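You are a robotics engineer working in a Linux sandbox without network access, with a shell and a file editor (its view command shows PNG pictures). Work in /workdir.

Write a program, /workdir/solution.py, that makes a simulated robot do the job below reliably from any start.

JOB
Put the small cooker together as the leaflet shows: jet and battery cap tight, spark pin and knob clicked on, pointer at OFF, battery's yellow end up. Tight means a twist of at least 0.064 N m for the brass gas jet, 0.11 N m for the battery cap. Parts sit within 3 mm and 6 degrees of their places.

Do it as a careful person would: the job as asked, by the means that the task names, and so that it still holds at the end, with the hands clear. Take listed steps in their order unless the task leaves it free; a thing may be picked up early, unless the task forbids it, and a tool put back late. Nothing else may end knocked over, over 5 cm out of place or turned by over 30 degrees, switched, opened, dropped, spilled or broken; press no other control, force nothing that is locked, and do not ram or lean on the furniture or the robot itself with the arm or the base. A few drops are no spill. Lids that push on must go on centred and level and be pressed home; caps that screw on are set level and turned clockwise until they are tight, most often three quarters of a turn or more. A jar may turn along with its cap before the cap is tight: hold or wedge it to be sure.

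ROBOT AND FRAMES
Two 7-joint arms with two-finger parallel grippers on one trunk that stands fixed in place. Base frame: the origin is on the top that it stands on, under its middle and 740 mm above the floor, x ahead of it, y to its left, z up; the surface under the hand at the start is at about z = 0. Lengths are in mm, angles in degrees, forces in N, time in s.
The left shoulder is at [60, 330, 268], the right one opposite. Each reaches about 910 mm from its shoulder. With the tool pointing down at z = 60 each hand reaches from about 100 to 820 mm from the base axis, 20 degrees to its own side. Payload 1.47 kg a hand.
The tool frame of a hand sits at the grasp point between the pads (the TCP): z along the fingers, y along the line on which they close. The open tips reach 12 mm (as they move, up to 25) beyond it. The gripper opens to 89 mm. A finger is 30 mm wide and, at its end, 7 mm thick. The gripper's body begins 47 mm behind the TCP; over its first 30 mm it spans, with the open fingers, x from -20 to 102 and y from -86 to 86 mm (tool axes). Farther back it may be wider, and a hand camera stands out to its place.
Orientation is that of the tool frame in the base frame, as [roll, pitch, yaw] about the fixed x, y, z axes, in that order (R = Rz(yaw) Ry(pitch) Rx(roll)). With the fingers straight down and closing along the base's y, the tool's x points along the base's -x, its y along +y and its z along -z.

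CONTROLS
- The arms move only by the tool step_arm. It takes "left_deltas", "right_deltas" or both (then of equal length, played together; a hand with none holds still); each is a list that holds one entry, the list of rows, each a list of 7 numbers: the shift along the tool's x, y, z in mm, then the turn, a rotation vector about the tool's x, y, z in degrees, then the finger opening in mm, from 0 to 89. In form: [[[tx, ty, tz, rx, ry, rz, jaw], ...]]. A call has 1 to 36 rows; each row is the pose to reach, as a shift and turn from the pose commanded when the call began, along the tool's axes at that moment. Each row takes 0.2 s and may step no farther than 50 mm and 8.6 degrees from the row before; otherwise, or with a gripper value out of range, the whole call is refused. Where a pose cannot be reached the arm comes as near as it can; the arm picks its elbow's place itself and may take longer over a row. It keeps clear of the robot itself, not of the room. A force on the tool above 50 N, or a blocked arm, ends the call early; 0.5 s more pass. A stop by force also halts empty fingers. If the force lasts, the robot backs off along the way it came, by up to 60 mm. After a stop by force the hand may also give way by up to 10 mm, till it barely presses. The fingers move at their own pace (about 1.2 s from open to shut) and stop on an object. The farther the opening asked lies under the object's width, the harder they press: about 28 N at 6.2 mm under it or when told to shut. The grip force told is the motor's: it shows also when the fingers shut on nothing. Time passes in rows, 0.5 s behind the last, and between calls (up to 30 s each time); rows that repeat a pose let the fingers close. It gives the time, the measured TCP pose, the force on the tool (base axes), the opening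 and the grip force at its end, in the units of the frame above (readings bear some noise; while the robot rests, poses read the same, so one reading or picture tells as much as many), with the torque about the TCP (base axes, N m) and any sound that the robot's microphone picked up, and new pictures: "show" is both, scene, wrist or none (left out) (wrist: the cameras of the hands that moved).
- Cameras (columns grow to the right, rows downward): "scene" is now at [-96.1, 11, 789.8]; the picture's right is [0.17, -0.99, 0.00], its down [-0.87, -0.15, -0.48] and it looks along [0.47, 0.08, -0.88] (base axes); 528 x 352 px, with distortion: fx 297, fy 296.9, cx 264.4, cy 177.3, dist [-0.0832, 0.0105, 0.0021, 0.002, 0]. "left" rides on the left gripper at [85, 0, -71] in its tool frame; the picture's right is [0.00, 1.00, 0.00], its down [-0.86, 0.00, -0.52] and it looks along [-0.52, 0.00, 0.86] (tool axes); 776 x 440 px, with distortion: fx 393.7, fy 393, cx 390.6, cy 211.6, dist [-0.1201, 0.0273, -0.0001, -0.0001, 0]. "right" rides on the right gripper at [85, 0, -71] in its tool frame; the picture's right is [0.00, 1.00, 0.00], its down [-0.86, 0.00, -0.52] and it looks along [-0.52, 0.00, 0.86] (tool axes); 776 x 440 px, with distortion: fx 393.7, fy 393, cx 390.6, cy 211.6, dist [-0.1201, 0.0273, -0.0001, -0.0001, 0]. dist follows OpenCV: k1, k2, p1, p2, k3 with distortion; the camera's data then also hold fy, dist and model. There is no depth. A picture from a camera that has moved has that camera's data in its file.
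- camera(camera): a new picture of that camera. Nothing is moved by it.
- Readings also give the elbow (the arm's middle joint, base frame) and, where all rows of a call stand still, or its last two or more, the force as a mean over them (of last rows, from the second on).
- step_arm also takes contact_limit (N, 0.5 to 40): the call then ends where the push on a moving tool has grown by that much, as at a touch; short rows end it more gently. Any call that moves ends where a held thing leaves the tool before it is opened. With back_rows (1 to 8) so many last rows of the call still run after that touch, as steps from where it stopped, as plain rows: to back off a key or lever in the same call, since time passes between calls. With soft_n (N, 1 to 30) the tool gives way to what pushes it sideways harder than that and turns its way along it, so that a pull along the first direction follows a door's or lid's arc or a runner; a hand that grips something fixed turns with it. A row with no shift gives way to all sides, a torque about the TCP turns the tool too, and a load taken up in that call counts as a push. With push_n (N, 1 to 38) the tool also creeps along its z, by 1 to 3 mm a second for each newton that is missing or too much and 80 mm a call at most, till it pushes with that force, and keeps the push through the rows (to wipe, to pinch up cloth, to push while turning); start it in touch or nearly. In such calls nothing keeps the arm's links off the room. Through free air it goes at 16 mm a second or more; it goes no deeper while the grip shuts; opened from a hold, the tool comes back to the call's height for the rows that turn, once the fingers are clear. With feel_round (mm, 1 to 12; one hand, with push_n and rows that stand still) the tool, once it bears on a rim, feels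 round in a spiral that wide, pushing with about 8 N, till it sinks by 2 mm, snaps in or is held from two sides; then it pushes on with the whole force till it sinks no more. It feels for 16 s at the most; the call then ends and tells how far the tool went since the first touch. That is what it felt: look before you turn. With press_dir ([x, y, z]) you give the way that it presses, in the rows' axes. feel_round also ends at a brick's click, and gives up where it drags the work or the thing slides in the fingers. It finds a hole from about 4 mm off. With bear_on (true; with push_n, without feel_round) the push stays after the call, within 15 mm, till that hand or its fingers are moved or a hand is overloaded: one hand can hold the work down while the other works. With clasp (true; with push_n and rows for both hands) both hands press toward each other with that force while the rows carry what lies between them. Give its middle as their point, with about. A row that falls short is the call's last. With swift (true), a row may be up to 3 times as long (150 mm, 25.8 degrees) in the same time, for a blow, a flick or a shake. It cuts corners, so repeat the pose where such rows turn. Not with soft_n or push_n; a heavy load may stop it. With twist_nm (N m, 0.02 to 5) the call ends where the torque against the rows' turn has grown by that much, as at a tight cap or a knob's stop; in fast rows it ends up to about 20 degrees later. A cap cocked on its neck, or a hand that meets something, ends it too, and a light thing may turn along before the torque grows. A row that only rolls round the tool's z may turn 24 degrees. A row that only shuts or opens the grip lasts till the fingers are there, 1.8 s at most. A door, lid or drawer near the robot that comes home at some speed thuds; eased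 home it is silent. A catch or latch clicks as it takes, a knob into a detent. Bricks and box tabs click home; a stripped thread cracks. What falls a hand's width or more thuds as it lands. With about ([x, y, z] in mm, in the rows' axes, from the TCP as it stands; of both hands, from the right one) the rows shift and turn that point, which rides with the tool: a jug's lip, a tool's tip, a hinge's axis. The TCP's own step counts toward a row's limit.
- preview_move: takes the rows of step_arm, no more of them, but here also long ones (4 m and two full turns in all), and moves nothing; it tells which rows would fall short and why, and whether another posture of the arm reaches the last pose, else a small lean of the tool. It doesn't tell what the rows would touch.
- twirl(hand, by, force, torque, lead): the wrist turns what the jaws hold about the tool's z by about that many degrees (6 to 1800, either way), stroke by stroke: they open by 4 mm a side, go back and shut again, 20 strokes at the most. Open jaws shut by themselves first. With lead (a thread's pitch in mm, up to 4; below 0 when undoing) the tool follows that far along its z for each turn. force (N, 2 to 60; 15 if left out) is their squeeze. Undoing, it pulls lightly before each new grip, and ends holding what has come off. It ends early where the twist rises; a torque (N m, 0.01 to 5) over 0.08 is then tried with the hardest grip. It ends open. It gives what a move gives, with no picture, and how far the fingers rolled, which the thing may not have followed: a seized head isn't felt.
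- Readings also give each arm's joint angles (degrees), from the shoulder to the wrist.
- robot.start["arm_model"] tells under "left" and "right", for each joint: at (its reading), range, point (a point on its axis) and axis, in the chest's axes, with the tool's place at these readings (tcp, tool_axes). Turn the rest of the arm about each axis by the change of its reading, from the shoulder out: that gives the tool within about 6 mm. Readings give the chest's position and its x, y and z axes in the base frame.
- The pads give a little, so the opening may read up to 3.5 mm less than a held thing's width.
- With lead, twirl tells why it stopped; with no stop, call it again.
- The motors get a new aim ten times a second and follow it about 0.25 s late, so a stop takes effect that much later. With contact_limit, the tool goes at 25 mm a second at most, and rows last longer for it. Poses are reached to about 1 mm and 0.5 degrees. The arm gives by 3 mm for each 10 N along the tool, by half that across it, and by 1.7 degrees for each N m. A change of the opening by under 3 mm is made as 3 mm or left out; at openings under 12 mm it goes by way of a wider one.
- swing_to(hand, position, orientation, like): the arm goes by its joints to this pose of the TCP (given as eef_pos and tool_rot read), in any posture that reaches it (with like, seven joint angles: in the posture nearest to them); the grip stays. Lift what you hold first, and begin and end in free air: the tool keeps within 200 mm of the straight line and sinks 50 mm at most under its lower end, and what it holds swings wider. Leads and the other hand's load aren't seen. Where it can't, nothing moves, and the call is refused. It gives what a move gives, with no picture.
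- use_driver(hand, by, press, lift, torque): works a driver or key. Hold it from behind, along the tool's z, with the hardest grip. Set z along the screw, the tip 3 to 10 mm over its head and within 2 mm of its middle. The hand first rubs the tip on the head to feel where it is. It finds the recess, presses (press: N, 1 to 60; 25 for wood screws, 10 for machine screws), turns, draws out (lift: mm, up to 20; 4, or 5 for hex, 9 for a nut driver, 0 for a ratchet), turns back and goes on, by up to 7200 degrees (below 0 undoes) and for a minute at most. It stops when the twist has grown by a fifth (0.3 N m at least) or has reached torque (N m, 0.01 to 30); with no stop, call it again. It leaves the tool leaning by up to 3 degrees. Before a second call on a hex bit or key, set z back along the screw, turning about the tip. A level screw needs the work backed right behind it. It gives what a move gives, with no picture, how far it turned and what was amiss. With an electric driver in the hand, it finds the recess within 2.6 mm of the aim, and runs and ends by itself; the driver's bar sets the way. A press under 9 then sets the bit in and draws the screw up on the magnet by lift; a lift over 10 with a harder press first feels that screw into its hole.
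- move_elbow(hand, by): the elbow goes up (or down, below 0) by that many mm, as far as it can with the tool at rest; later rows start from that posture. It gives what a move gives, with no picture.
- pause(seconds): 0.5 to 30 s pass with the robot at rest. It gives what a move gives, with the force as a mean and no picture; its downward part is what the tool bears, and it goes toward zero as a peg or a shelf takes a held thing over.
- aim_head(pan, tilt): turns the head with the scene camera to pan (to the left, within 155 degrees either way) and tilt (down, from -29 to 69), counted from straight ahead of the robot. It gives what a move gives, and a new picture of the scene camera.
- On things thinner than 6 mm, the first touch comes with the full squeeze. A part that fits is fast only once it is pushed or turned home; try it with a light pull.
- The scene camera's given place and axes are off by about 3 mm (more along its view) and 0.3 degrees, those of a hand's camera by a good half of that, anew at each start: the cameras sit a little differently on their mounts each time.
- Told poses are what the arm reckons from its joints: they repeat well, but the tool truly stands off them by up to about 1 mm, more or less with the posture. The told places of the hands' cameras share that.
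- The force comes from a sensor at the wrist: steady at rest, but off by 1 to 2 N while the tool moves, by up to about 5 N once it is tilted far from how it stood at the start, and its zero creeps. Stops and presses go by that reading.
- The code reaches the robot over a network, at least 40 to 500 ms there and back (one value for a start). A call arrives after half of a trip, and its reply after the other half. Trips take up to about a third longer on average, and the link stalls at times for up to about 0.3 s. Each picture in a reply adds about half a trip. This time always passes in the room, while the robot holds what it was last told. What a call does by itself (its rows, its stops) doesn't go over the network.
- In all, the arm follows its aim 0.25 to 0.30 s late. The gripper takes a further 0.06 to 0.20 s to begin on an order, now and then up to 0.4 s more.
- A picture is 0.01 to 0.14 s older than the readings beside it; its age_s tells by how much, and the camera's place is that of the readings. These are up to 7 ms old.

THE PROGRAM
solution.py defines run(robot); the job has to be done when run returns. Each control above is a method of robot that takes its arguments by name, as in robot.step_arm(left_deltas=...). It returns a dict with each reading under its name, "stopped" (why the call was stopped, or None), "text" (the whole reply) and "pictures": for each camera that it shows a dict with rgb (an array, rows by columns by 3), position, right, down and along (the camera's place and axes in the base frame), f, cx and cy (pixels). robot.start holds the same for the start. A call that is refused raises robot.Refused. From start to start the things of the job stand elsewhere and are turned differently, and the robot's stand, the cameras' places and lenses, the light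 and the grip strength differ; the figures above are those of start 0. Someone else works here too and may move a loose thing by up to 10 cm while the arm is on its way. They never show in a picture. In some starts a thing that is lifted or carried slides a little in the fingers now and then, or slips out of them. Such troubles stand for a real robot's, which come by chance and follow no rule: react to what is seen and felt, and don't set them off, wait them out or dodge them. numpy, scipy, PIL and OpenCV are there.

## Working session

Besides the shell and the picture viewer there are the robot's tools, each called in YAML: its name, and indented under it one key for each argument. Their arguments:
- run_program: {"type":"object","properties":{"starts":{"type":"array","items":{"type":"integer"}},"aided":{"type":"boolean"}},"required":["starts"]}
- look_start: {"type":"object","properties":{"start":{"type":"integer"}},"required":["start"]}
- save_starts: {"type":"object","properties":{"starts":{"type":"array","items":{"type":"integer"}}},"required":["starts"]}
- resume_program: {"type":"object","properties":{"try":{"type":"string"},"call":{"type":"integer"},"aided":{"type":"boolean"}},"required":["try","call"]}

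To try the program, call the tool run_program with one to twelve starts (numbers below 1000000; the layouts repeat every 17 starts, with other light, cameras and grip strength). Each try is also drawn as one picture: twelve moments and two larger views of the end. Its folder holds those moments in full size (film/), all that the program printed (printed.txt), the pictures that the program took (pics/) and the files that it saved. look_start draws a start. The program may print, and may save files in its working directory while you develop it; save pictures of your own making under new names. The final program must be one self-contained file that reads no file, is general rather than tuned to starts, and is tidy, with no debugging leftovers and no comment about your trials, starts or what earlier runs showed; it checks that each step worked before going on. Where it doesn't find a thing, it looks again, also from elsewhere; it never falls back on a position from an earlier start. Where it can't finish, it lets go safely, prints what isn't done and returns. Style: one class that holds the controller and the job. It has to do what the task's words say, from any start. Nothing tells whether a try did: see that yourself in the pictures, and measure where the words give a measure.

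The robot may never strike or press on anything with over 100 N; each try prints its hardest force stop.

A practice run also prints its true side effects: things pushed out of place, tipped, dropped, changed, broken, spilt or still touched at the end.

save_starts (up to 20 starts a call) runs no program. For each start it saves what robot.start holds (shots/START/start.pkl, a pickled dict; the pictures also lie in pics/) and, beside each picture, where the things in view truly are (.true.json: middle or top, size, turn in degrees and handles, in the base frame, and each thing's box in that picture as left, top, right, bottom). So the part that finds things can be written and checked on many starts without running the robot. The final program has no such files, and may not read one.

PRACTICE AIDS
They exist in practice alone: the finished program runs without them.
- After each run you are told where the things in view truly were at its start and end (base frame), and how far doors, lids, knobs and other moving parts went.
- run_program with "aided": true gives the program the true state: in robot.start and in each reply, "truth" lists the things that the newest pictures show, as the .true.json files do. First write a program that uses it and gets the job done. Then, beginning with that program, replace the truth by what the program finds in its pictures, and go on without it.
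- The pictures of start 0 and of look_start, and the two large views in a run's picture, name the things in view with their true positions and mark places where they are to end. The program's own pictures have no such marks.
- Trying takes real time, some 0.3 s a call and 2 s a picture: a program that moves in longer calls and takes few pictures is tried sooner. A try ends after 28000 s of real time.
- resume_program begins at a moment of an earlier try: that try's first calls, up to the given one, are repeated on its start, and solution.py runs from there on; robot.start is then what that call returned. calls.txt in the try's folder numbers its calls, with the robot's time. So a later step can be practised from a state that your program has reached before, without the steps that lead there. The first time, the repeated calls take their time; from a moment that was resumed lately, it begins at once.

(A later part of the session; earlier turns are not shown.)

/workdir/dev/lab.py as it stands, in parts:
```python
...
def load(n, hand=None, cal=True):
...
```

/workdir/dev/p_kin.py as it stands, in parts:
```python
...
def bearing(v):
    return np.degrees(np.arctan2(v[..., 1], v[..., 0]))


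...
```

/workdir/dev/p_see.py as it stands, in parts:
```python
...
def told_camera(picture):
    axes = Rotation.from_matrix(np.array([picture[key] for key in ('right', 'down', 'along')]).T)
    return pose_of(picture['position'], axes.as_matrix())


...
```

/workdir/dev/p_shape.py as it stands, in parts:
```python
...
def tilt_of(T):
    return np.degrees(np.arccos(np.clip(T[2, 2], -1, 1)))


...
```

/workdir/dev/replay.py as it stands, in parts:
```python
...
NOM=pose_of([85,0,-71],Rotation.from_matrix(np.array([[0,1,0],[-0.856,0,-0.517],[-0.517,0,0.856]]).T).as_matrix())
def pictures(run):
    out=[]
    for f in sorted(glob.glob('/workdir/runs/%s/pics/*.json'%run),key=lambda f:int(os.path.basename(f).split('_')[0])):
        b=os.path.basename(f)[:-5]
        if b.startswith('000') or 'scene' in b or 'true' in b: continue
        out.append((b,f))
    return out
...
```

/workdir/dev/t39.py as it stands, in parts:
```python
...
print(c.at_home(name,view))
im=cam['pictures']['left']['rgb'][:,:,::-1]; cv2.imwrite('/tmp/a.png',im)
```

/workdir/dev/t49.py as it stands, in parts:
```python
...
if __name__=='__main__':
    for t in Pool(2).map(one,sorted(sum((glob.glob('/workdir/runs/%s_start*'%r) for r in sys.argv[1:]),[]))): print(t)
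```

run_program:
  starts: [3448,3449,3450,3451,3452,3453,3454,3455,3456,3457,3458,3462]

```text
start 3448: the program ran to its end; ended at 852 s after 392 calls; force stops 0; side effects: none; picture: runs/068_start3448/film.png
truly, at the start (base frame, mm): small cooker body middle [357.0, 167.0, 45.0], turned 97.0 degrees; burner cup middle [85.0, 641.0, 21.0], turned 64.0 degrees; drip ring middle [408.0, -126.0, 10.0], turned -90.0 degrees; brass flame ring middle [62.0, 506.0, 10.0], turned -178.0 degrees; burner crown middle [253.0, 408.0, 13.0], turned -90.0 degrees; round pot stand middle [398.0, 490.0, 29.0], turned -90.0 degrees; knob collar middle [289.0, -90.0, 9.0], turned 48.0 degrees; ignition battery middle [454.0, -241.0, 29.0], turned -90.0 degrees; brass gas jet middle [314.0, -242.0, 14.0], turned 90.0 degrees; spark pin middle [384.0, -241.0, 26.0], turned 90.0 degrees; flame knob middle [231.0, -178.0, 18.0], turned 108.0 degrees; battery cap middle [249.0, -242.0, 17.0], turned 90.0 degrees; fittings tray middle [353.0, -157.0, 9.0], turned -90.0 degrees; burner tray middle [353.0, 490.0, 7.0], turned -90.0 degrees; leaflet middle [626.0, 173.0, 133.0], turned -89.0 degrees
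truly, at the end (base frame, mm): small cooker body middle [357.0, 167.0, 45.0], turned 97.0 degrees; burner cup middle [365.0, 109.0, 71.0], turned -117.0 degrees; drip ring middle [365.0, 108.0, 76.0], turned -90.0 degrees; brass flame ring middle [365.0, 109.0, 94.0], turned -58.0 degrees; burner crown middle [365.0, 109.0, 105.0], turned -120.0 degrees; round pot stand middle [365.0, 109.0, 95.0], turned -173.0 degrees; knob collar middle [399.0, 255.0, 75.0], turned 92.0 degrees; spark pin middle [327.0, 105.0, 72.0], turned 179.0 degrees; flame knob middle [399.0, 255.0, 93.0], turned 97.0 degrees; battery cap middle [293.0, 242.0, 83.0], turned 77.0 degrees; burner tray middle [353.0, 490.0, 7.0], turned -90.0 degrees; fittings tray middle [353.0, -157.0, 9.0], turned -90.0 degrees; leaflet middle [626.0, 173.0, 133.0], turned -89.0 degrees

start 3449: the program ran to its end; ended at 845 s after 367 calls; force stops 0; side effects: none; picture: runs/068_start3449/film.png
truly, at the start (base frame, mm): small cooker body middle [277.0, 29.0, 45.0], turned -179.0 degrees; burner cup middle [142.0, 420.0, 21.0], turned -5.0 degrees; drip ring middle [419.0, -249.0, 10.0], turned -93.0 degrees; brass flame ring middle [261.0, 464.0, 14.0], turned 67.0 degrees; burner crown middle [253.0, 308.0, 13.0], turned -90.0 degrees; round pot stand middle [398.0, 390.0, 29.0], turned -90.0 degrees; knob collar middle [281.0, -200.0, 9.0], turned -93.0 degrees; ignition battery middle [458.0, -366.0, 29.0], turned -93.0 degrees; spark pin middle [388.0, -362.0, 26.0], turned 87.0 degrees; flame knob middle [249.0, -263.0, 18.0], turned 173.0 degrees; battery cap middle [253.0, -356.0, 17.0], turned 87.0 degrees; fittings tray middle [362.0, -276.0, 9.0], turned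 -93.0 degrees; leaflet middle [624.0, 100.0, 133.0], turned -92.0 degrees; burner tray middle [353.0, 390.0, 7.0], turned -90.0 degrees
truly, at the end (base frame, mm): small cooker body middle [277.0, 28.0, 45.0], turned -179.0 degrees; burner cup middle [334.0, 30.0, 71.0], turned 10.0 degrees; drip ring middle [334.0, 30.0, 76.0], turned -32.0 degrees; brass flame ring middle [335.0, 30.0, 94.0], turned 37.0 degrees; burner crown middle [334.0, 30.0, 105.0], turned -135.0 degrees; round pot stand middle [335.0, 30.0, 95.0], turned -179.0 degrees; knob collar middle [193.0, 79.0, 75.0], turned -18.0 degrees; spark pin middle [335.0, -8.0, 72.0], turned 169.0 degrees; flame knob middle [193.0, 78.0, 93.0], turned -179.0 degrees; battery cap middle [195.0, -29.0, 83.0], turned 152.0 degrees; burner tray middle [353.0, 390.0, 7.0], turned -90.0 degrees; fittings tray middle [362.0, -276.0, 9.0], turned -93.0 degrees; leaflet middle [624.0, 100.0, 133.0], turned -92.0 degrees

start 3450: the program ran to its end; ended at 906 s after 451 calls; force stops 0; side effects: none; picture: runs/068_start3450/film.png
truly, at the start (base frame, mm): small cooker body middle [274.0, -15.0, 45.0], turned -170.0 degrees; burner cup middle [221.0, 435.0, 21.0], turned 137.0 degrees; drip ring middle [406.0, -308.0, 10.0], turned -91.0 degrees; brass flame ring middle [219.0, 319.0, 14.0], turned -73.0 degrees; burner crown middle [214.0, 203.0, 13.0], turned -94.0 degrees; round pot stand middle [364.0, 275.0, 29.0], turned -94.0 degrees; knob collar middle [241.0, -243.0, 9.0], turned -73.0 degrees; ignition battery middle [449.0, -424.0, 29.0], turned -91.0 degrees; brass gas jet middle [309.0, -422.0, 14.0], turned 89.0 degrees; spark pin middle [379.0, -423.0, 26.0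], turned 89.0 degrees; flame knob middle [223.0, -361.0, 18.0], turned 159.0 degrees; battery cap middle [244.0, -421.0, 17.0], turned 89.0 degrees; leaflet middle [620.0, 114.0, 133.0], turned -92.0 degrees; fittings tray middle [351.0, -337.0, 9.0], turned -91.0 degrees; burner tray middle [319.0, 278.0, 7.0], turned -94.0 degrees
truly, at the end (base frame, mm): small cooker body middle [274.0, -15.0, 45.0], turned -170.0 degrees; burner cup middle [331.0, -4.0, 71.0], turned 17.0 degrees; drip ring middle [330.0, -5.0, 76.0], turned -16.0 degrees; brass flame ring middle [331.0, -4.0, 94.0], turned -118.0 degrees; burner crown middle [330.0, -5.0, 105.0], turned -139.0 degrees; round pot stand middle [331.0, -4.0, 95.0], turned -80.0 degrees; knob collar middle [184.0, 23.0, 75.0], turned 136.0 degrees; spark pin middle [337.0, -41.0, 72.0], turned 129.0 degrees; flame knob middle [184.0, 22.0, 93.0], turned -170.0 degrees; battery cap middle [203.0, -83.0, 83.0], turned 167.0 degrees; fittings tray middle [351.0, -337.0, 9.0], turned -91.0 degrees; burner tray middle [319.0, 278.0, 7.0], turned -94.0 degrees; leaflet middle [620.0, 114.0, 133.0], turned -92.0 degrees

start 3451: the program ran to its end; ended at 1011 s after 495 calls; force stops 0; side effects: none; picture: runs/068_start3451/film.png
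truly, at the start (base frame, mm): small cooker body middle [281.0, 83.0, 45.0], turned -87.0 degrees; burner cup middle [224.0, 508.0, 25.0], turned -26.0 degrees; drip ring middle [380.0, -249.0, 10.0], turned -102.0 degrees; brass flame ring middle [222.0, 401.0, 14.0], turned 79.0 degrees; burner crown middle [238.0, 327.0, 13.0], turned -92.0 degrees; round pot stand middle [386.0, 403.0, 29.0], turned -92.0 degrees; knob collar middle [223.0, -148.0, 9.0], turned -176.0 degrees; ignition battery middle [400.0, -371.0, 29.0], turned -102.0 degrees; brass gas jet middle [263.0, -341.0, 14.0], turned 78.0 degrees; spark pin middle [332.0, -356.0, 26.0], turned 78.0 degrees; flame knob middle [235.0, -258.0, 18.0], turned -52.0 degrees; battery cap middle [200.0, -328.0, 17.0], turned 78.0 degrees; leaflet middle [621.0, 71.0, 133.0], turned -87.0 degrees; burner tray middle [341.0, 405.0, 7.0], turned -92.0 degrees; fittings tray middle [320.0, -267.0, 9.0], turned -102.0 degrees
truly, at the end (base frame, mm): small cooker body middle [281.0, 83.0, 45.0], turned -87.0 degrees; burner cup middle [278.0, 140.0, 71.0], turned 180.0 degrees; drip ring middle [278.0, 141.0, 76.0], turned -44.0 degrees; brass flame ring middle [278.0, 140.0, 94.0], turned 132.0 degrees; burner crown middle [278.0, 139.0, 105.0], turned -17.0 degrees; round pot stand middle [277.0, 141.0, 95.0], turned -87.0 degrees; knob collar middle [233.0, -2.0, 75.0], turned -131.0 degrees; spark pin middle [316.0, 142.0, 72.0], turned -159.0 degrees; flame knob middle [233.0, -2.0, 93.0], turned -86.0 degrees; battery cap middle [340.0, 3.0, 83.0], turned -172.0 degrees; burner tray middle [341.0, 405.0, 7.0], turned -92.0 degrees; fittings tray middle [320.0, -267.0, 9.0], turned -102.0 degrees

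start 3452: the program ran to its end; ended at 859 s after 412 calls; force stops 0; side effects: none; picture: runs/068_start3452/film.png
truly, at the start (base frame, mm): small cooker body middle [282.0, 131.0, 45.0], turned -84.0 degrees; burner cup middle [161.0, 584.0, 21.0], turned -49.0 degrees; drip ring middle [334.0, -160.0, 10.0], turned -87.0 degrees; brass flame ring middle [181.0, 435.0, 14.0], turned 69.0 degrees; burner crown middle [203.0, 358.0, 13.0], turned -90.0 degrees; round pot stand middle [348.0, 440.0, 29.0], turned -90.0 degrees; knob collar middle [195.0, -115.0, 9.0], turned -81.0 degrees; ignition battery middle [385.0, -272.0, 29.0], turned -87.0 degrees; spark pin middle [315.0, -276.0, 26.0], turned 93.0 degrees; flame knob middle [196.0, -206.0, 18.0], turned -37.0 degrees; battery cap middle [180.0, -282.0, 17.0], turned 93.0 degrees; leaflet middle [576.0, 82.0, 133.0], turned -89.0 degrees; fittings tray middle [281.0, -192.0, 9.0], turned -87.0 degrees; burner tray middle [303.0, 440.0, 7.0], turned -90.0 degrees
truly, at the end (base frame, mm): small cooker body middle [281.0, 131.0, 45.0], turned -84.0 degrees; burner cup middle [277.0, 188.0, 71.0], turned -139.0 degrees; drip ring middle [276.0, 188.0, 76.0], turned -103.0 degrees; brass flame ring middle [277.0, 189.0, 94.0], turned 115.0 degrees; burner crown middle [276.0, 189.0, 105.0], turned -135.0 degrees; round pot stand middle [276.0, 188.0, 95.0], turned -84.0 degrees; knob collar middle [238.0, 44.0, 75.0], turned -51.0 degrees; spark pin middle [313.0, 192.0, 72.0], turned -150.0 degrees; flame knob middle [238.0, 44.0, 93.0], turned -84.0 degrees; battery cap middle [344.0, 54.0, 83.0], turned 63.0 degrees; burner tray middle [303.0, 440.0, 7.0], turned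 -90.0 degrees; fittings tray middle [281.0, -192.0, 9.0], turned -87.0 degrees

start 3453: the program ran to its end; ended at 779 s after 392 calls; force stops 0; side effects: none; picture: runs/068_start3453/film.png
truly, at the start (base frame, mm): small cooker body middle [303.0, 30.0, 45.0], turned -12.0 degrees; burner cup middle [146.0, 473.0, 21.0], turned 136.0 degrees; drip ring middle [408.0, -260.0, 10.0], turned -90.0 degrees; brass flame ring middle [235.0, 361.0, 14.0], turned -80.0 degrees; burner crown middle [247.0, 288.0, 13.0], turned -80.0 degrees; round pot stand middle [376.0, 393.0, 29.0], turned -80.0 degrees; knob collar middle [232.0, -213.0, 9.0], turned 165.0 degrees; ignition battery middle [453.0, -375.0, 29.0], turned -90.0 degrees; brass gas jet middle [313.0, -375.0, 14.0], turned 90.0 degrees; spark pin middle [383.0, -375.0, 26.0], turned 90.0 degrees; flame knob middle [238.0, -297.0, 18.0], turned -106.0 degrees; battery cap middle [248.0, -375.0, 17.0], turned 90.0 degrees; fittings tray middle [353.0, -290.0, 9.0], turned -90.0 degrees; leaflet middle [627.0, 60.0, 133.0], turned -91.0 degrees; burner tray middle [332.0, 386.0, 7.0], turned -80.0 degrees
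truly, at the end (base frame, mm): small cooker body middle [303.0, 30.0, 45.0], turned -12.0 degrees; burner cup middle [247.0, 41.0, 71.0], turned 1.0 degrees; drip ring middle [246.0, 42.0, 76.0], turned 1.0 degrees; brass flame ring middle [247.0, 41.0, 94.0], turned 115.0 degrees; burner crown middle [247.0, 41.0, 105.0], turned 130.0 degrees; round pot stand middle [246.0, 40.0, 95.0], turned 168.0 degrees; knob collar middle [372.0, -39.0, 75.0], turned 180.0 degrees; spark pin middle [254.0, 78.0, 72.0], turned 140.0 degrees; flame knob middle [373.0, -38.0, 93.0], turned -12.0 degrees; battery cap middle [395.0, 66.0, 83.0], turned 78.0 degrees; burner tray middle [332.0, 386.0, 7.0], turned -80.0 degrees; fittings tray middle [353.0, -290.0, 9.0], turned -90.0 degrees

start 3454: the program ran to its end; ended at 857 s after 381 calls; force stops 0; side effects: none; picture: runs/068_start3454/film.png
truly, at the start (base frame, mm): small cooker body middle [285.0, -123.0, 45.0], turned -93.0 degrees; burner cup middle [132.0, 210.0, 21.0], turned 166.0 degrees; drip ring middle [385.0, -427.0, 10.0], turned -96.0 degrees; brass flame ring middle [218.0, 339.0, 12.0], turned 40.0 degrees; burner crown middle [253.0, 108.0, 13.0], turned -90.0 degrees; round pot stand middle [398.0, 190.0, 29.0], turned -90.0 degrees; knob collar middle [250.0, -372.0, 9.0], turned -96.0 degrees; ignition battery middle [419.0, -546.0, 29.0], turned -96.0 degrees; brass gas jet middle [279.0, -533.0, 14.0], turned 84.0 degrees; spark pin middle [349.0, -540.0, 26.0], turned 84.0 degrees; flame knob middle [242.0, -454.0, 18.0], turned -46.0 degrees; battery cap middle [215.0, -527.0, 17.0], turned 84.0 degrees; leaflet middle [616.0, -114.0, 133.0], turned -90.0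 degrees; burner tray middle [353.0, 190.0, 7.0], turned -90.0 degrees
truly, at the end (base frame, mm): small cooker body middle [285.0, -123.0, 45.0], turned -93.0 degrees; burner cup middle [288.0, -66.0, 71.0], turned -134.0 degrees; drip ring middle [289.0, -66.0, 76.0], turned -95.0 degrees; brass flame ring middle [289.0, -66.0, 94.0], turned -139.0 degrees; burner crown middle [289.0, -66.0, 105.0], turned -120.0 degrees; round pot stand middle [289.0, -66.0, 95.0], turned -93.0 degrees; knob collar middle [229.0, -202.0, 75.0], turned -95.0 degrees; spark pin middle [326.0, -68.0, 72.0], turned -143.0 degrees; flame knob middle [229.0, -202.0, 93.0], turned -93.0 degrees; battery cap middle [335.0, -209.0, 83.0], turned 123.0 degrees; fittings tray middle [327.0, -452.0, 9.0], turned -96.0 degrees; burner tray middle [353.0, 190.0, 7.0], turned -90.0 degrees; leaflet middle [616.0, -114.0, 133.0], turned -90.0 degrees

start 3455: the program ran to its end; ended at 807 s after 378 calls; force stops 0; side effects: none; picture: runs/068_start3455/film.png
truly, at the start (base frame, mm): small cooker body middle [320.0, 66.0, 45.0], turned -93.0 degrees; drip ring middle [408.0, -210.0, 10.0], turned -90.0 degrees; brass flame ring middle [255.0, 412.0, 14.0], turned 26.0 degrees; burner crown middle [253.0, 308.0, 13.0], turned -90.0 degrees; round pot stand middle [398.0, 390.0, 29.0], turned -90.0 degrees; knob collar middle [289.0, -166.0, 9.0], turned -113.0 degrees; ignition battery middle [453.0, -325.0, 29.0], turned -90.0 degrees; brass gas jet middle [313.0, -325.0, 14.0], turned 90.0 degrees; spark pin middle [383.0, -325.0, 26.0], turned 90.0 degrees; flame knob middle [268.0, -250.0, 18.0], turned -40.0 degrees; battery cap middle [248.0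, -325.0, 17.0], turned 90.0 degrees; leaflet middle [621.0, 118.0, 133.0], turned -91.0 degrees; burner tray middle [353.0, 390.0, 7.0], turned -90.0 degrees; fittings tray middle [353.0, -240.0, 9.0], turned -90.0 degrees
truly, at the end (base frame, mm): small cooker body middle [320.0, 66.0, 45.0], turned -93.0 degrees; burner cup middle [322.0, 123.0, 71.0], turned -165.0 degrees; drip ring middle [323.0, 124.0, 76.0], turned -75.0 degrees; brass flame ring middle [322.0, 123.0, 94.0], turned -19.0 degrees; burner crown middle [322.0, 124.0, 105.0], turned -165.0 degrees; round pot stand middle [322.0, 123.0, 95.0], turned -93.0 degrees; knob collar middle [264.0, -14.0, 75.0], turned -82.0 degrees; spark pin middle [360.0, 122.0, 72.0], turned -163.0 degrees; flame knob middle [264.0, -14.0, 93.0], turned -93.0 degrees; battery cap middle [371.0, -19.0, 83.0], turned 167.0 degrees; burner tray middle [353.0, 390.0, 7.0], turned -90.0 degrees; fittings tray middle [353.0, -240.0, 9.0], turned -90.0 degrees

start 3456: the program ran to its end; ended at 782 s after 393 calls; force stops 0; side effects: none; picture: runs/068_start3456/film.png
truly, at the start (base frame, mm): small cooker body middle [312.0, 97.0, 45.0], turned -15.0 degrees; burner cup middle [124.0, 553.0, 21.0], turned -43.0 degrees; drip ring middle [387.0, -180.0, 10.0], turned -85.0 degrees; brass flame ring middle [253.0, 432.0, 14.0], turned -90.0 degrees; burner crown middle [253.0, 358.0, 13.0], turned -90.0 degrees; round pot stand middle [398.0, 440.0, 29.0], turned -90.0 degrees; knob collar middle [222.0, -142.0, 9.0], turned 87.0 degrees; ignition battery middle [442.0, -291.0, 29.0], turned -85.0 degrees; brass gas jet middle [302.0, -303.0, 14.0], turned 95.0 degrees; spark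 pin middle [372.0, -297.0, 26.0], turned 95.0 degrees; flame knob middle [254.0, -255.0, 18.0], turned 13.0 degrees; battery cap middle [238.0, -309.0, 17.0], turned 95.0 degrees; leaflet middle [628.0, 144.0, 133.0], turned -91.0 degrees; burner tray middle [353.0, 440.0, 7.0], turned -90.0 degrees; fittings tray middle [335.0, -215.0, 9.0], turned -85.0 degrees
truly, at the end (base frame, mm): small cooker body middle [312.0, 97.0, 45.0], turned -15.0 degrees; burner cup middle [257.0, 112.0, 71.0], turned 152.0 degrees; drip ring middle [257.0, 112.0, 76.0], turned -9.0 degrees; brass flame ring middle [257.0, 112.0, 94.0], turned -165.0 degrees; burner crown middle [257.0, 113.0, 105.0], turned -175.0 degrees; round pot stand middle [257.0, 111.0, 95.0], turned -105.0 degrees; knob collar middle [379.0, 25.0, 75.0], turned 87.0 degrees; spark pin middle [267.0, 148.0, 72.0], turned 95.0 degrees; flame knob middle [378.0, 25.0, 93.0], turned -16.0 degrees; battery cap middle [406.0, 128.0, 83.0], turned 50.0 degrees; burner tray middle [353.0, 440.0, 7.0], turned -90.0 degrees; fittings tray middle [335.0, -215.0, 9.0], turned -85.0 degrees

start 3457: the program ran to its end; ended at 737 s after 378 calls; force stops 0; side effects: none; picture: runs/068_start3457/film.png
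truly, at the start (base frame, mm): small cooker body middle [262.0, 134.0, 45.0], turned -170.0 degrees; burner cup middle [61.0, 485.0, 21.0], turned -150.0 degrees; drip ring middle [408.0, -110.0, 10.0], turned -90.0 degrees; burner crown middle [253.0, 408.0, 13.0], turned -90.0 degrees; round pot stand middle [398.0, 490.0, 29.0], turned -90.0 degrees; knob collar middle [242.0, -74.0, 9.0], turned -1.0 degrees; ignition battery middle [453.0, -225.0, 29.0], turned -90.0 degrees; brass gas jet middle [313.0, -225.0, 14.0], turned 90.0 degrees; spark pin middle [383.0, -225.0, 26.0], turned 90.0 degrees; flame knob middle [283.0, -152.0, 18.0], turned 39.0 degrees; battery cap middle [248.0, -225.0, 17.0], turned 90.0 degrees; fittings tray middle [353.0, -140.0, 9.0], turned -90.0 degrees; burner tray middle [353.0, 490.0, 7.0], turned -90.0 degrees; leaflet middle [618.0, 185.0, 133.0], turned -90.0 degrees
truly, at the end (base frame, mm): small cooker body middle [262.0, 134.0, 45.0], turned -170.0 degrees; burner cup middle [318.0, 144.0, 71.0], turned 75.0 degrees; drip ring middle [319.0, 144.0, 76.0], turned -60.0 degrees; brass flame ring middle [318.0, 144.0, 94.0], turned 135.0 degrees; burner crown middle [318.0, 144.0, 105.0], turned -105.0 degrees; round pot stand middle [319.0, 145.0, 95.0], turned -169.0 degrees; knob collar middle [171.0, 170.0, 75.0], turned 59.0 degrees; spark pin middle [325.0, 107.0, 72.0], turned 151.0 degrees; flame knob middle [171.0, 170.0, 93.0], turned -169.0 degrees; battery cap middle [191.0, 65.0, 83.0], turned -177.0 degrees; burner tray middle [353.0, 490.0, 7.0], turned -90.0 degrees; fittings tray middle [353.0, -140.0, 9.0], turned -90.0 degrees; leaflet middle [618.0, 185.0, 133.0], turned -90.0 degrees

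start 3458: the program ran to its end; ended at 795 s after 357 calls; force stops 0; side effects: none; picture: runs/068_start3458/film.png
truly, at the start (base frame, mm): small cooker body middle [261.0, 97.0, 45.0], turned -173.0 degrees; drip ring middle [402.0, -216.0, 10.0], turned -96.0 degrees; brass flame ring middle [253.0, 382.0, 14.0], turned -90.0 degrees; burner crown middle [253.0, 308.0, 13.0], turned -90.0 degrees; round pot stand middle [398.0, 390.0, 29.0], turned -90.0 degrees; knob collar middle [236.0, -148.0, 9.0], turned 135.0 degrees; ignition battery middle [435.0, -335.0, 29.0], turned -96.0 degrees; brass gas jet middle [296.0, -321.0, 14.0], turned 84.0 degrees; spark pin middle [366.0, -328.0, 26.0], turned 84.0 degrees; flame knob middle [260.0, -229.0, 18.0], turned -30.0 degrees; battery cap middle [232.0, -315.0, 17.0], turned 84.0 degrees; fittings tray middle [345.0, -241.0, 9.0], turned -96.0 degrees; leaflet middle [618.0, 85.0, 133.0], turned -90.0 degrees; burner tray middle [353.0, 390.0, 7.0], turned -90.0 degrees
truly, at the end (base frame, mm): small cooker body middle [262.0, 96.0, 45.0], turned -173.0 degrees; burner cup middle [319.0, 104.0, 71.0], turned 83.0 degrees; drip ring middle [319.0, 104.0, 76.0], turned -36.0 degrees; brass flame ring middle [319.0, 104.0, 94.0], turned -75.0 degrees; burner crown middle [319.0, 104.0, 105.0], turned -105.0 degrees; round pot stand middle [319.0, 105.0, 95.0], turned -173.0 degrees; knob collar middle [173.0, 138.0, 75.0], turned 135.0 degrees; spark pin middle [324.0, 67.0, 72.0], turned 165.0 degrees; flame knob middle [173.0, 137.0, 93.0], turned -173.0 degrees; battery cap middle [187.0, 31.0, 83.0], turned 102.0 degrees; burner tray middle [353.0, 390.0, 7.0], turned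 -90.0 degrees; fittings tray middle [345.0, -241.0, 9.0], turned -96.0 degrees; leaflet middle [618.0, 85.0, 133.0], turned -90.0 degrees

start 3462: the program ran to its end; ended at 978 s after 393 calls; force stops 0; side effects: none; picture: runs/068_start3462/film.png
truly, at the start (base frame, mm): small cooker body middle [315.0, -132.0, 45.0], turned -89.0 degrees; burner cup middle [132.0, 184.0, 21.0], turned -163.0 degrees; drip ring middle [412.0, -417.0, 10.0], turned -103.0 degrees; brass flame ring middle [230.0, 289.0, 15.0], turned -102.0 degrees; burner crown middle [253.0, 108.0, 13.0], turned -90.0 degrees; round pot stand middle [398.0, 190.0, 29.0], turned -90.0 degrees; knob collar middle [259.0, -381.0, 9.0], turned -94.0 degrees; ignition battery middle [432.0, -551.0, 29.0], turned -94.0 degrees; brass gas jet middle [293.0, -541.0, 14.0], turned 86.0 degrees; spark pin middle [362.0, -546.0, 26.0], turned 86.0 degrees; flame knob middle [279.0, -467.0, 18.0], turned -168.0 degrees; battery cap middle [228.0, -536.0, 17.0], turned 86.0 degrees; leaflet middle [628.0, -103.0, 133.0], turned -89.0 degrees; burner tray middle [353.0, 190.0, 7.0], turned -90.0 degrees
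truly, at the end (base frame, mm): small cooker body middle [315.0, -133.0, 45.0], turned -89.0 degrees; burner cup middle [313.0, -75.0, 71.0], turned 122.0 degrees; drip ring middle [314.0, -75.0, 76.0], turned -59.0 degrees; brass flame ring middle [314.0, -76.0, 94.0], turned -177.0 degrees; burner crown middle [313.0, -76.0, 105.0], turned -75.0 degrees; round pot stand middle [314.0, -76.0, 95.0], turned -89.0 degrees; knob collar middle [265.0, -216.0, 75.0], turned -109.0 degrees; spark pin middle [352.0, -74.0, 72.0], turned -111.0 degrees; flame knob middle [265.0, -216.0, 93.0], turned -89.0 degrees; battery cap middle [372.0, -214.0, 83.0], turned -166.0 degrees; fittings tray middle [339.0, -459.0, 9.0], turned -94.0 degrees; burner tray middle [353.0, 190.0, 7.0], turned -90.0 degrees
```

```bash
cd /workdir/dev; cat > t75.py <<'EOF'
from replay import *
import sys
for d in sorted(glob.glob('/workdir/runs/%s_start*'%sys.argv[1])):
    run=os.path.basename(d); P=[(b,told_camera(json.load(open(f)))@inv(NOM)) for b,f in pictures(run)]
    low=[(b,T) for b,T in P if T[2,3]<66]
    print(run[-4:],len(P),'pics; low looks',len(low),' '.join('%s(%.0f,%.0f)'%(b[:3],*T[:2,3]) for b,T in low), repr(open(d+'/printed.txt').read()[:80]))
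EOF
python3 t75.py 068
```

```text
3448 96 pics; low looks 10 125(312,-241) 163(384,-252) 196(84,641) 225(397,-193) 253(61,506) 284(258,412) 307(288,-90) 330(230,-179) 361(452,-241) 387(248,-241) ''
3449 90 pics; low looks 9 108(317,-358) 145(398,-361) 178(142,421) 203(369,-202) 230(260,464) 253(251,309) 280(279,-199) 306(249,-256) 360(250,-355) ''
3450 104 pics; low looks 10 103(308,-423) 141(385,-415) 174(220,433) 199(363,-258) 228(219,318) 269(219,204) 360(246,-257) 386(223,-362) 422(449,-425) 445(241,-420) ''
3451 118 pics; low looks 10 138(279,-274) 177(338,-346) 209(224,510) 234(336,-299) 249(336,-300) 277(222,401) 324(238,328) 400(237,-169) 425(236,-258) 493(202,-326) ''
3452 94 pics; low looks 9 120(243,-279) 160(319,-264) 195(161,586) 220(344,-93) 245(181,435) 279(209,362) 311(194,-115) 340(197,-206) 401(182,-281) ''
3453 90 pics; low looks 9 102(314,-376) 139(375,-382) 174(147,473) 206(359,-216) 232(235,361) 264(248,289) 294(234,-213) 320(239,-298) 378(246,-375) ''
3454 92 pics; low looks 9 110(280,-534) 150(358,-533) 182(134,210) 207(424,-372) 233(219,343) 263(254,108) 286(249,-372) 314(243,-454) 373(215,-527) ''
3455 94 pics; low looks 10 121(313,-325) 158(385,-314) 192(84,459) 217(386,-274) 242(261,411) 268(250,307) 294(288,-165) 318(266,-250) 347(452,-325) 370(244,-324) ''
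3456 97 pics; low looks 10 135(358,-273) 175(369,-307) 207(123,554) 232(323,-198) 258(259,434) 281(250,358) 308(222,-141) 331(254,-255) 362(442,-290) 387(236,-309) ''
3457 92 pics; low looks 10 112(312,-225) 149(391,-219) 185(61,484) 217(412,-44) 240(252,481) 263(259,411) 287(244,-75) 312(283,-153) 343(452,-226) 369(247,-225) ''
3458 90 pics; low looks 9 104(297,-321) 139(377,-324) 172(156,517) 198(342,-241) 223(250,383) 246(252,309) 271(237,-148) 294(261,-229) 348(230,-314) ''
3462 97 pics; low looks 9 129(292,-541) 165(373,-544) 200(132,183) 229(354,-454) 265(231,290) 290(254,108) 315(256,-382) 338(278,-468) 390(227,-537) ''
```

View /workdir/runs/068_start3451/film.png

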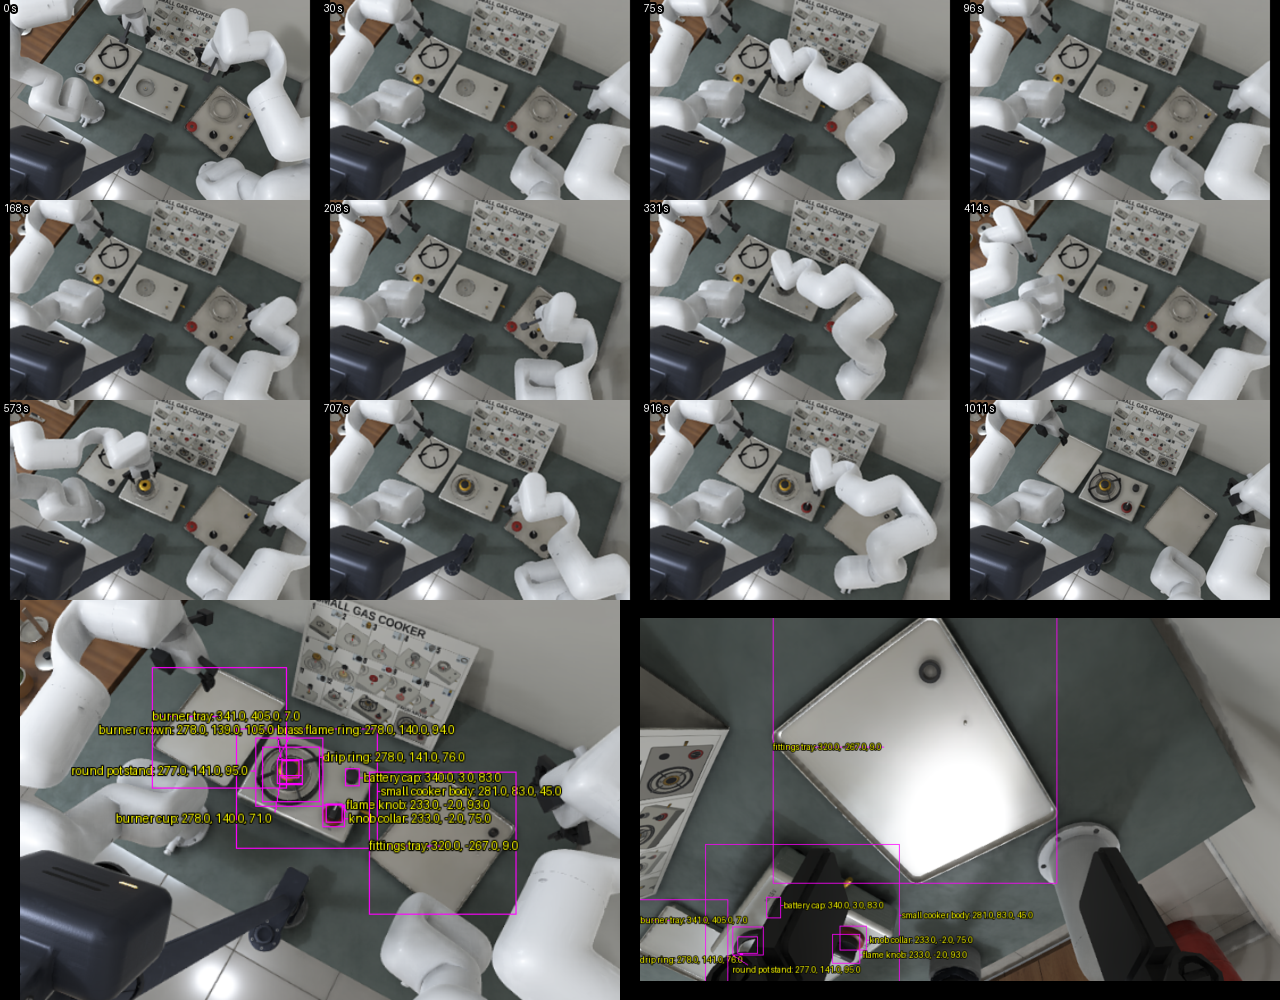

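```bash
cd /workdir/dev; cat > t76.py <<'EOF'
from replay import *
import sys
ims=[]
for a in sys.argv[1:]:
    run,lo,hi=a.split(':'); 
    for b,f in pictures(run):
        if int(lo)<=int(b[:3])<=int(hi):
            T=told_camera(json.load(open(f)))@inv(NOM); print(run[-4:],b,T[:3,3],'tilt %.0f yaw %.0f'%(180-tilt_of(T),bearing(-T[:,0])))
            im=cv2.resize(cv2.imread(f[:-5]+'.png')[:,168:608],(300,300)); cv2.putText(im,run[-4:]+' '+b,(4,14),0,0.5,(0,0,255),1); ims.append(im)
while len(ims)%6: ims.append(ims[0]*0)
cv2.imwrite('/tmp/a.png',np.vstack([np.hstack(ims[i:i+6]) for i in range(0,len(ims),6)]))
EOF
python3 t76.py 068_start3450:269:358 068_start3451:324:398
```

```text
3450 269_right [219.5 203.8  36.2] tilt 0 yaw 10
3450 276_right [335.1 -10.  198.4] tilt 0 yaw -35
3450 278_right [336.1  -9.1 159.7] tilt 0 yaw -35
3450 287_right [335.8  -9.7 188.6] tilt 0 yaw -35
3450 290_right [ 265.4 -218.8  178.9] tilt 0 yaw -135
3450 293_right [ 264.6 -268.2  179.1] tilt 0 yaw 135
3450 299_left [ 244.3 -249.5  165.4] tilt 0 yaw 115
3450 301_left [ 244.2 -249.5   85.5] tilt 0 yaw 115
3450 322_left [253.  461.6 319.5] tilt 31 yaw -25
3450 325_left [432.9 461.6 319.8] tilt 31 yaw -25
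3450 329_left [434.4 202.8 319.6] tilt 31 yaw 25
3450 332_left [264.3 202.9 319.7] tilt 31 yaw 25
3450 336_right [ 263.7 -366.3  310.8] tilt 31 yaw 25
3450 339_right [ 432.7 -366.6  311.1] tilt 31 yaw 25
3450 342_right [ 431.5 -108.   311.4] tilt 31 yaw -25
3450 345_right [ 262.6 -107.9  311.3] tilt 31 yaw -25
3450 349_right [ 278.9 -239.9  179.5] tilt 0 yaw -135
3450 352_right [ 278.3 -289.7  179. ] tilt 0 yaw 135
3450 355_right [ 273.  -244.7  166.2] tilt 12 yaw -155
3450 358_right [ 256.2 -252.7   82. ] tilt 12 yaw -155
3451 324_left [238.4 327.6  38.6] tilt 0 yaw 168
3451 336_left [277.6 140.6 200.4] tilt 0 yaw -117
3451 338_left [278.2 140.5 162.1] tilt 0 yaw -117
3451 345_left [277.7 140.1 191.4] tilt 0 yaw -117
3451 349_right [ 249.  -122.7  179.1] tilt 0 yaw -135
3451 352_right [ 248.9 -172.7  178.8] tilt 0 yaw 135
3451 363_left [253.5 465.7 320.8] tilt 31 yaw -25
3451 366_left [433.1 465.3 320.6] tilt 31 yaw -25
3451 369_left [433.  206.2 320. ] tilt 31 yaw 25
3451 372_left [262.7 206.2 320.3] tilt 31 yaw 25
3451 377_right [ 264.3 -363.5  312.7] tilt 31 yaw 25
3451 380_right [ 434.1 -363.   313.5] tilt 31 yaw 25
3451 383_right [ 434.3 -104.4  313.2] tilt 31 yaw -25
3451 386_right [ 264.2 -104.1  313.2] tilt 31 yaw -25
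3451 390_right [ 261.9 -143.8  178.9] tilt 0 yaw -135
3451 393_right [ 261.2 -194.1  178.9] tilt 0 yaw 135
3451 396_right [ 236.8 -168.5  162.8] tilt 0 yaw 123
3451 398_right [ 236.7 -169.3   83. ] tilt 0 yaw 123
```

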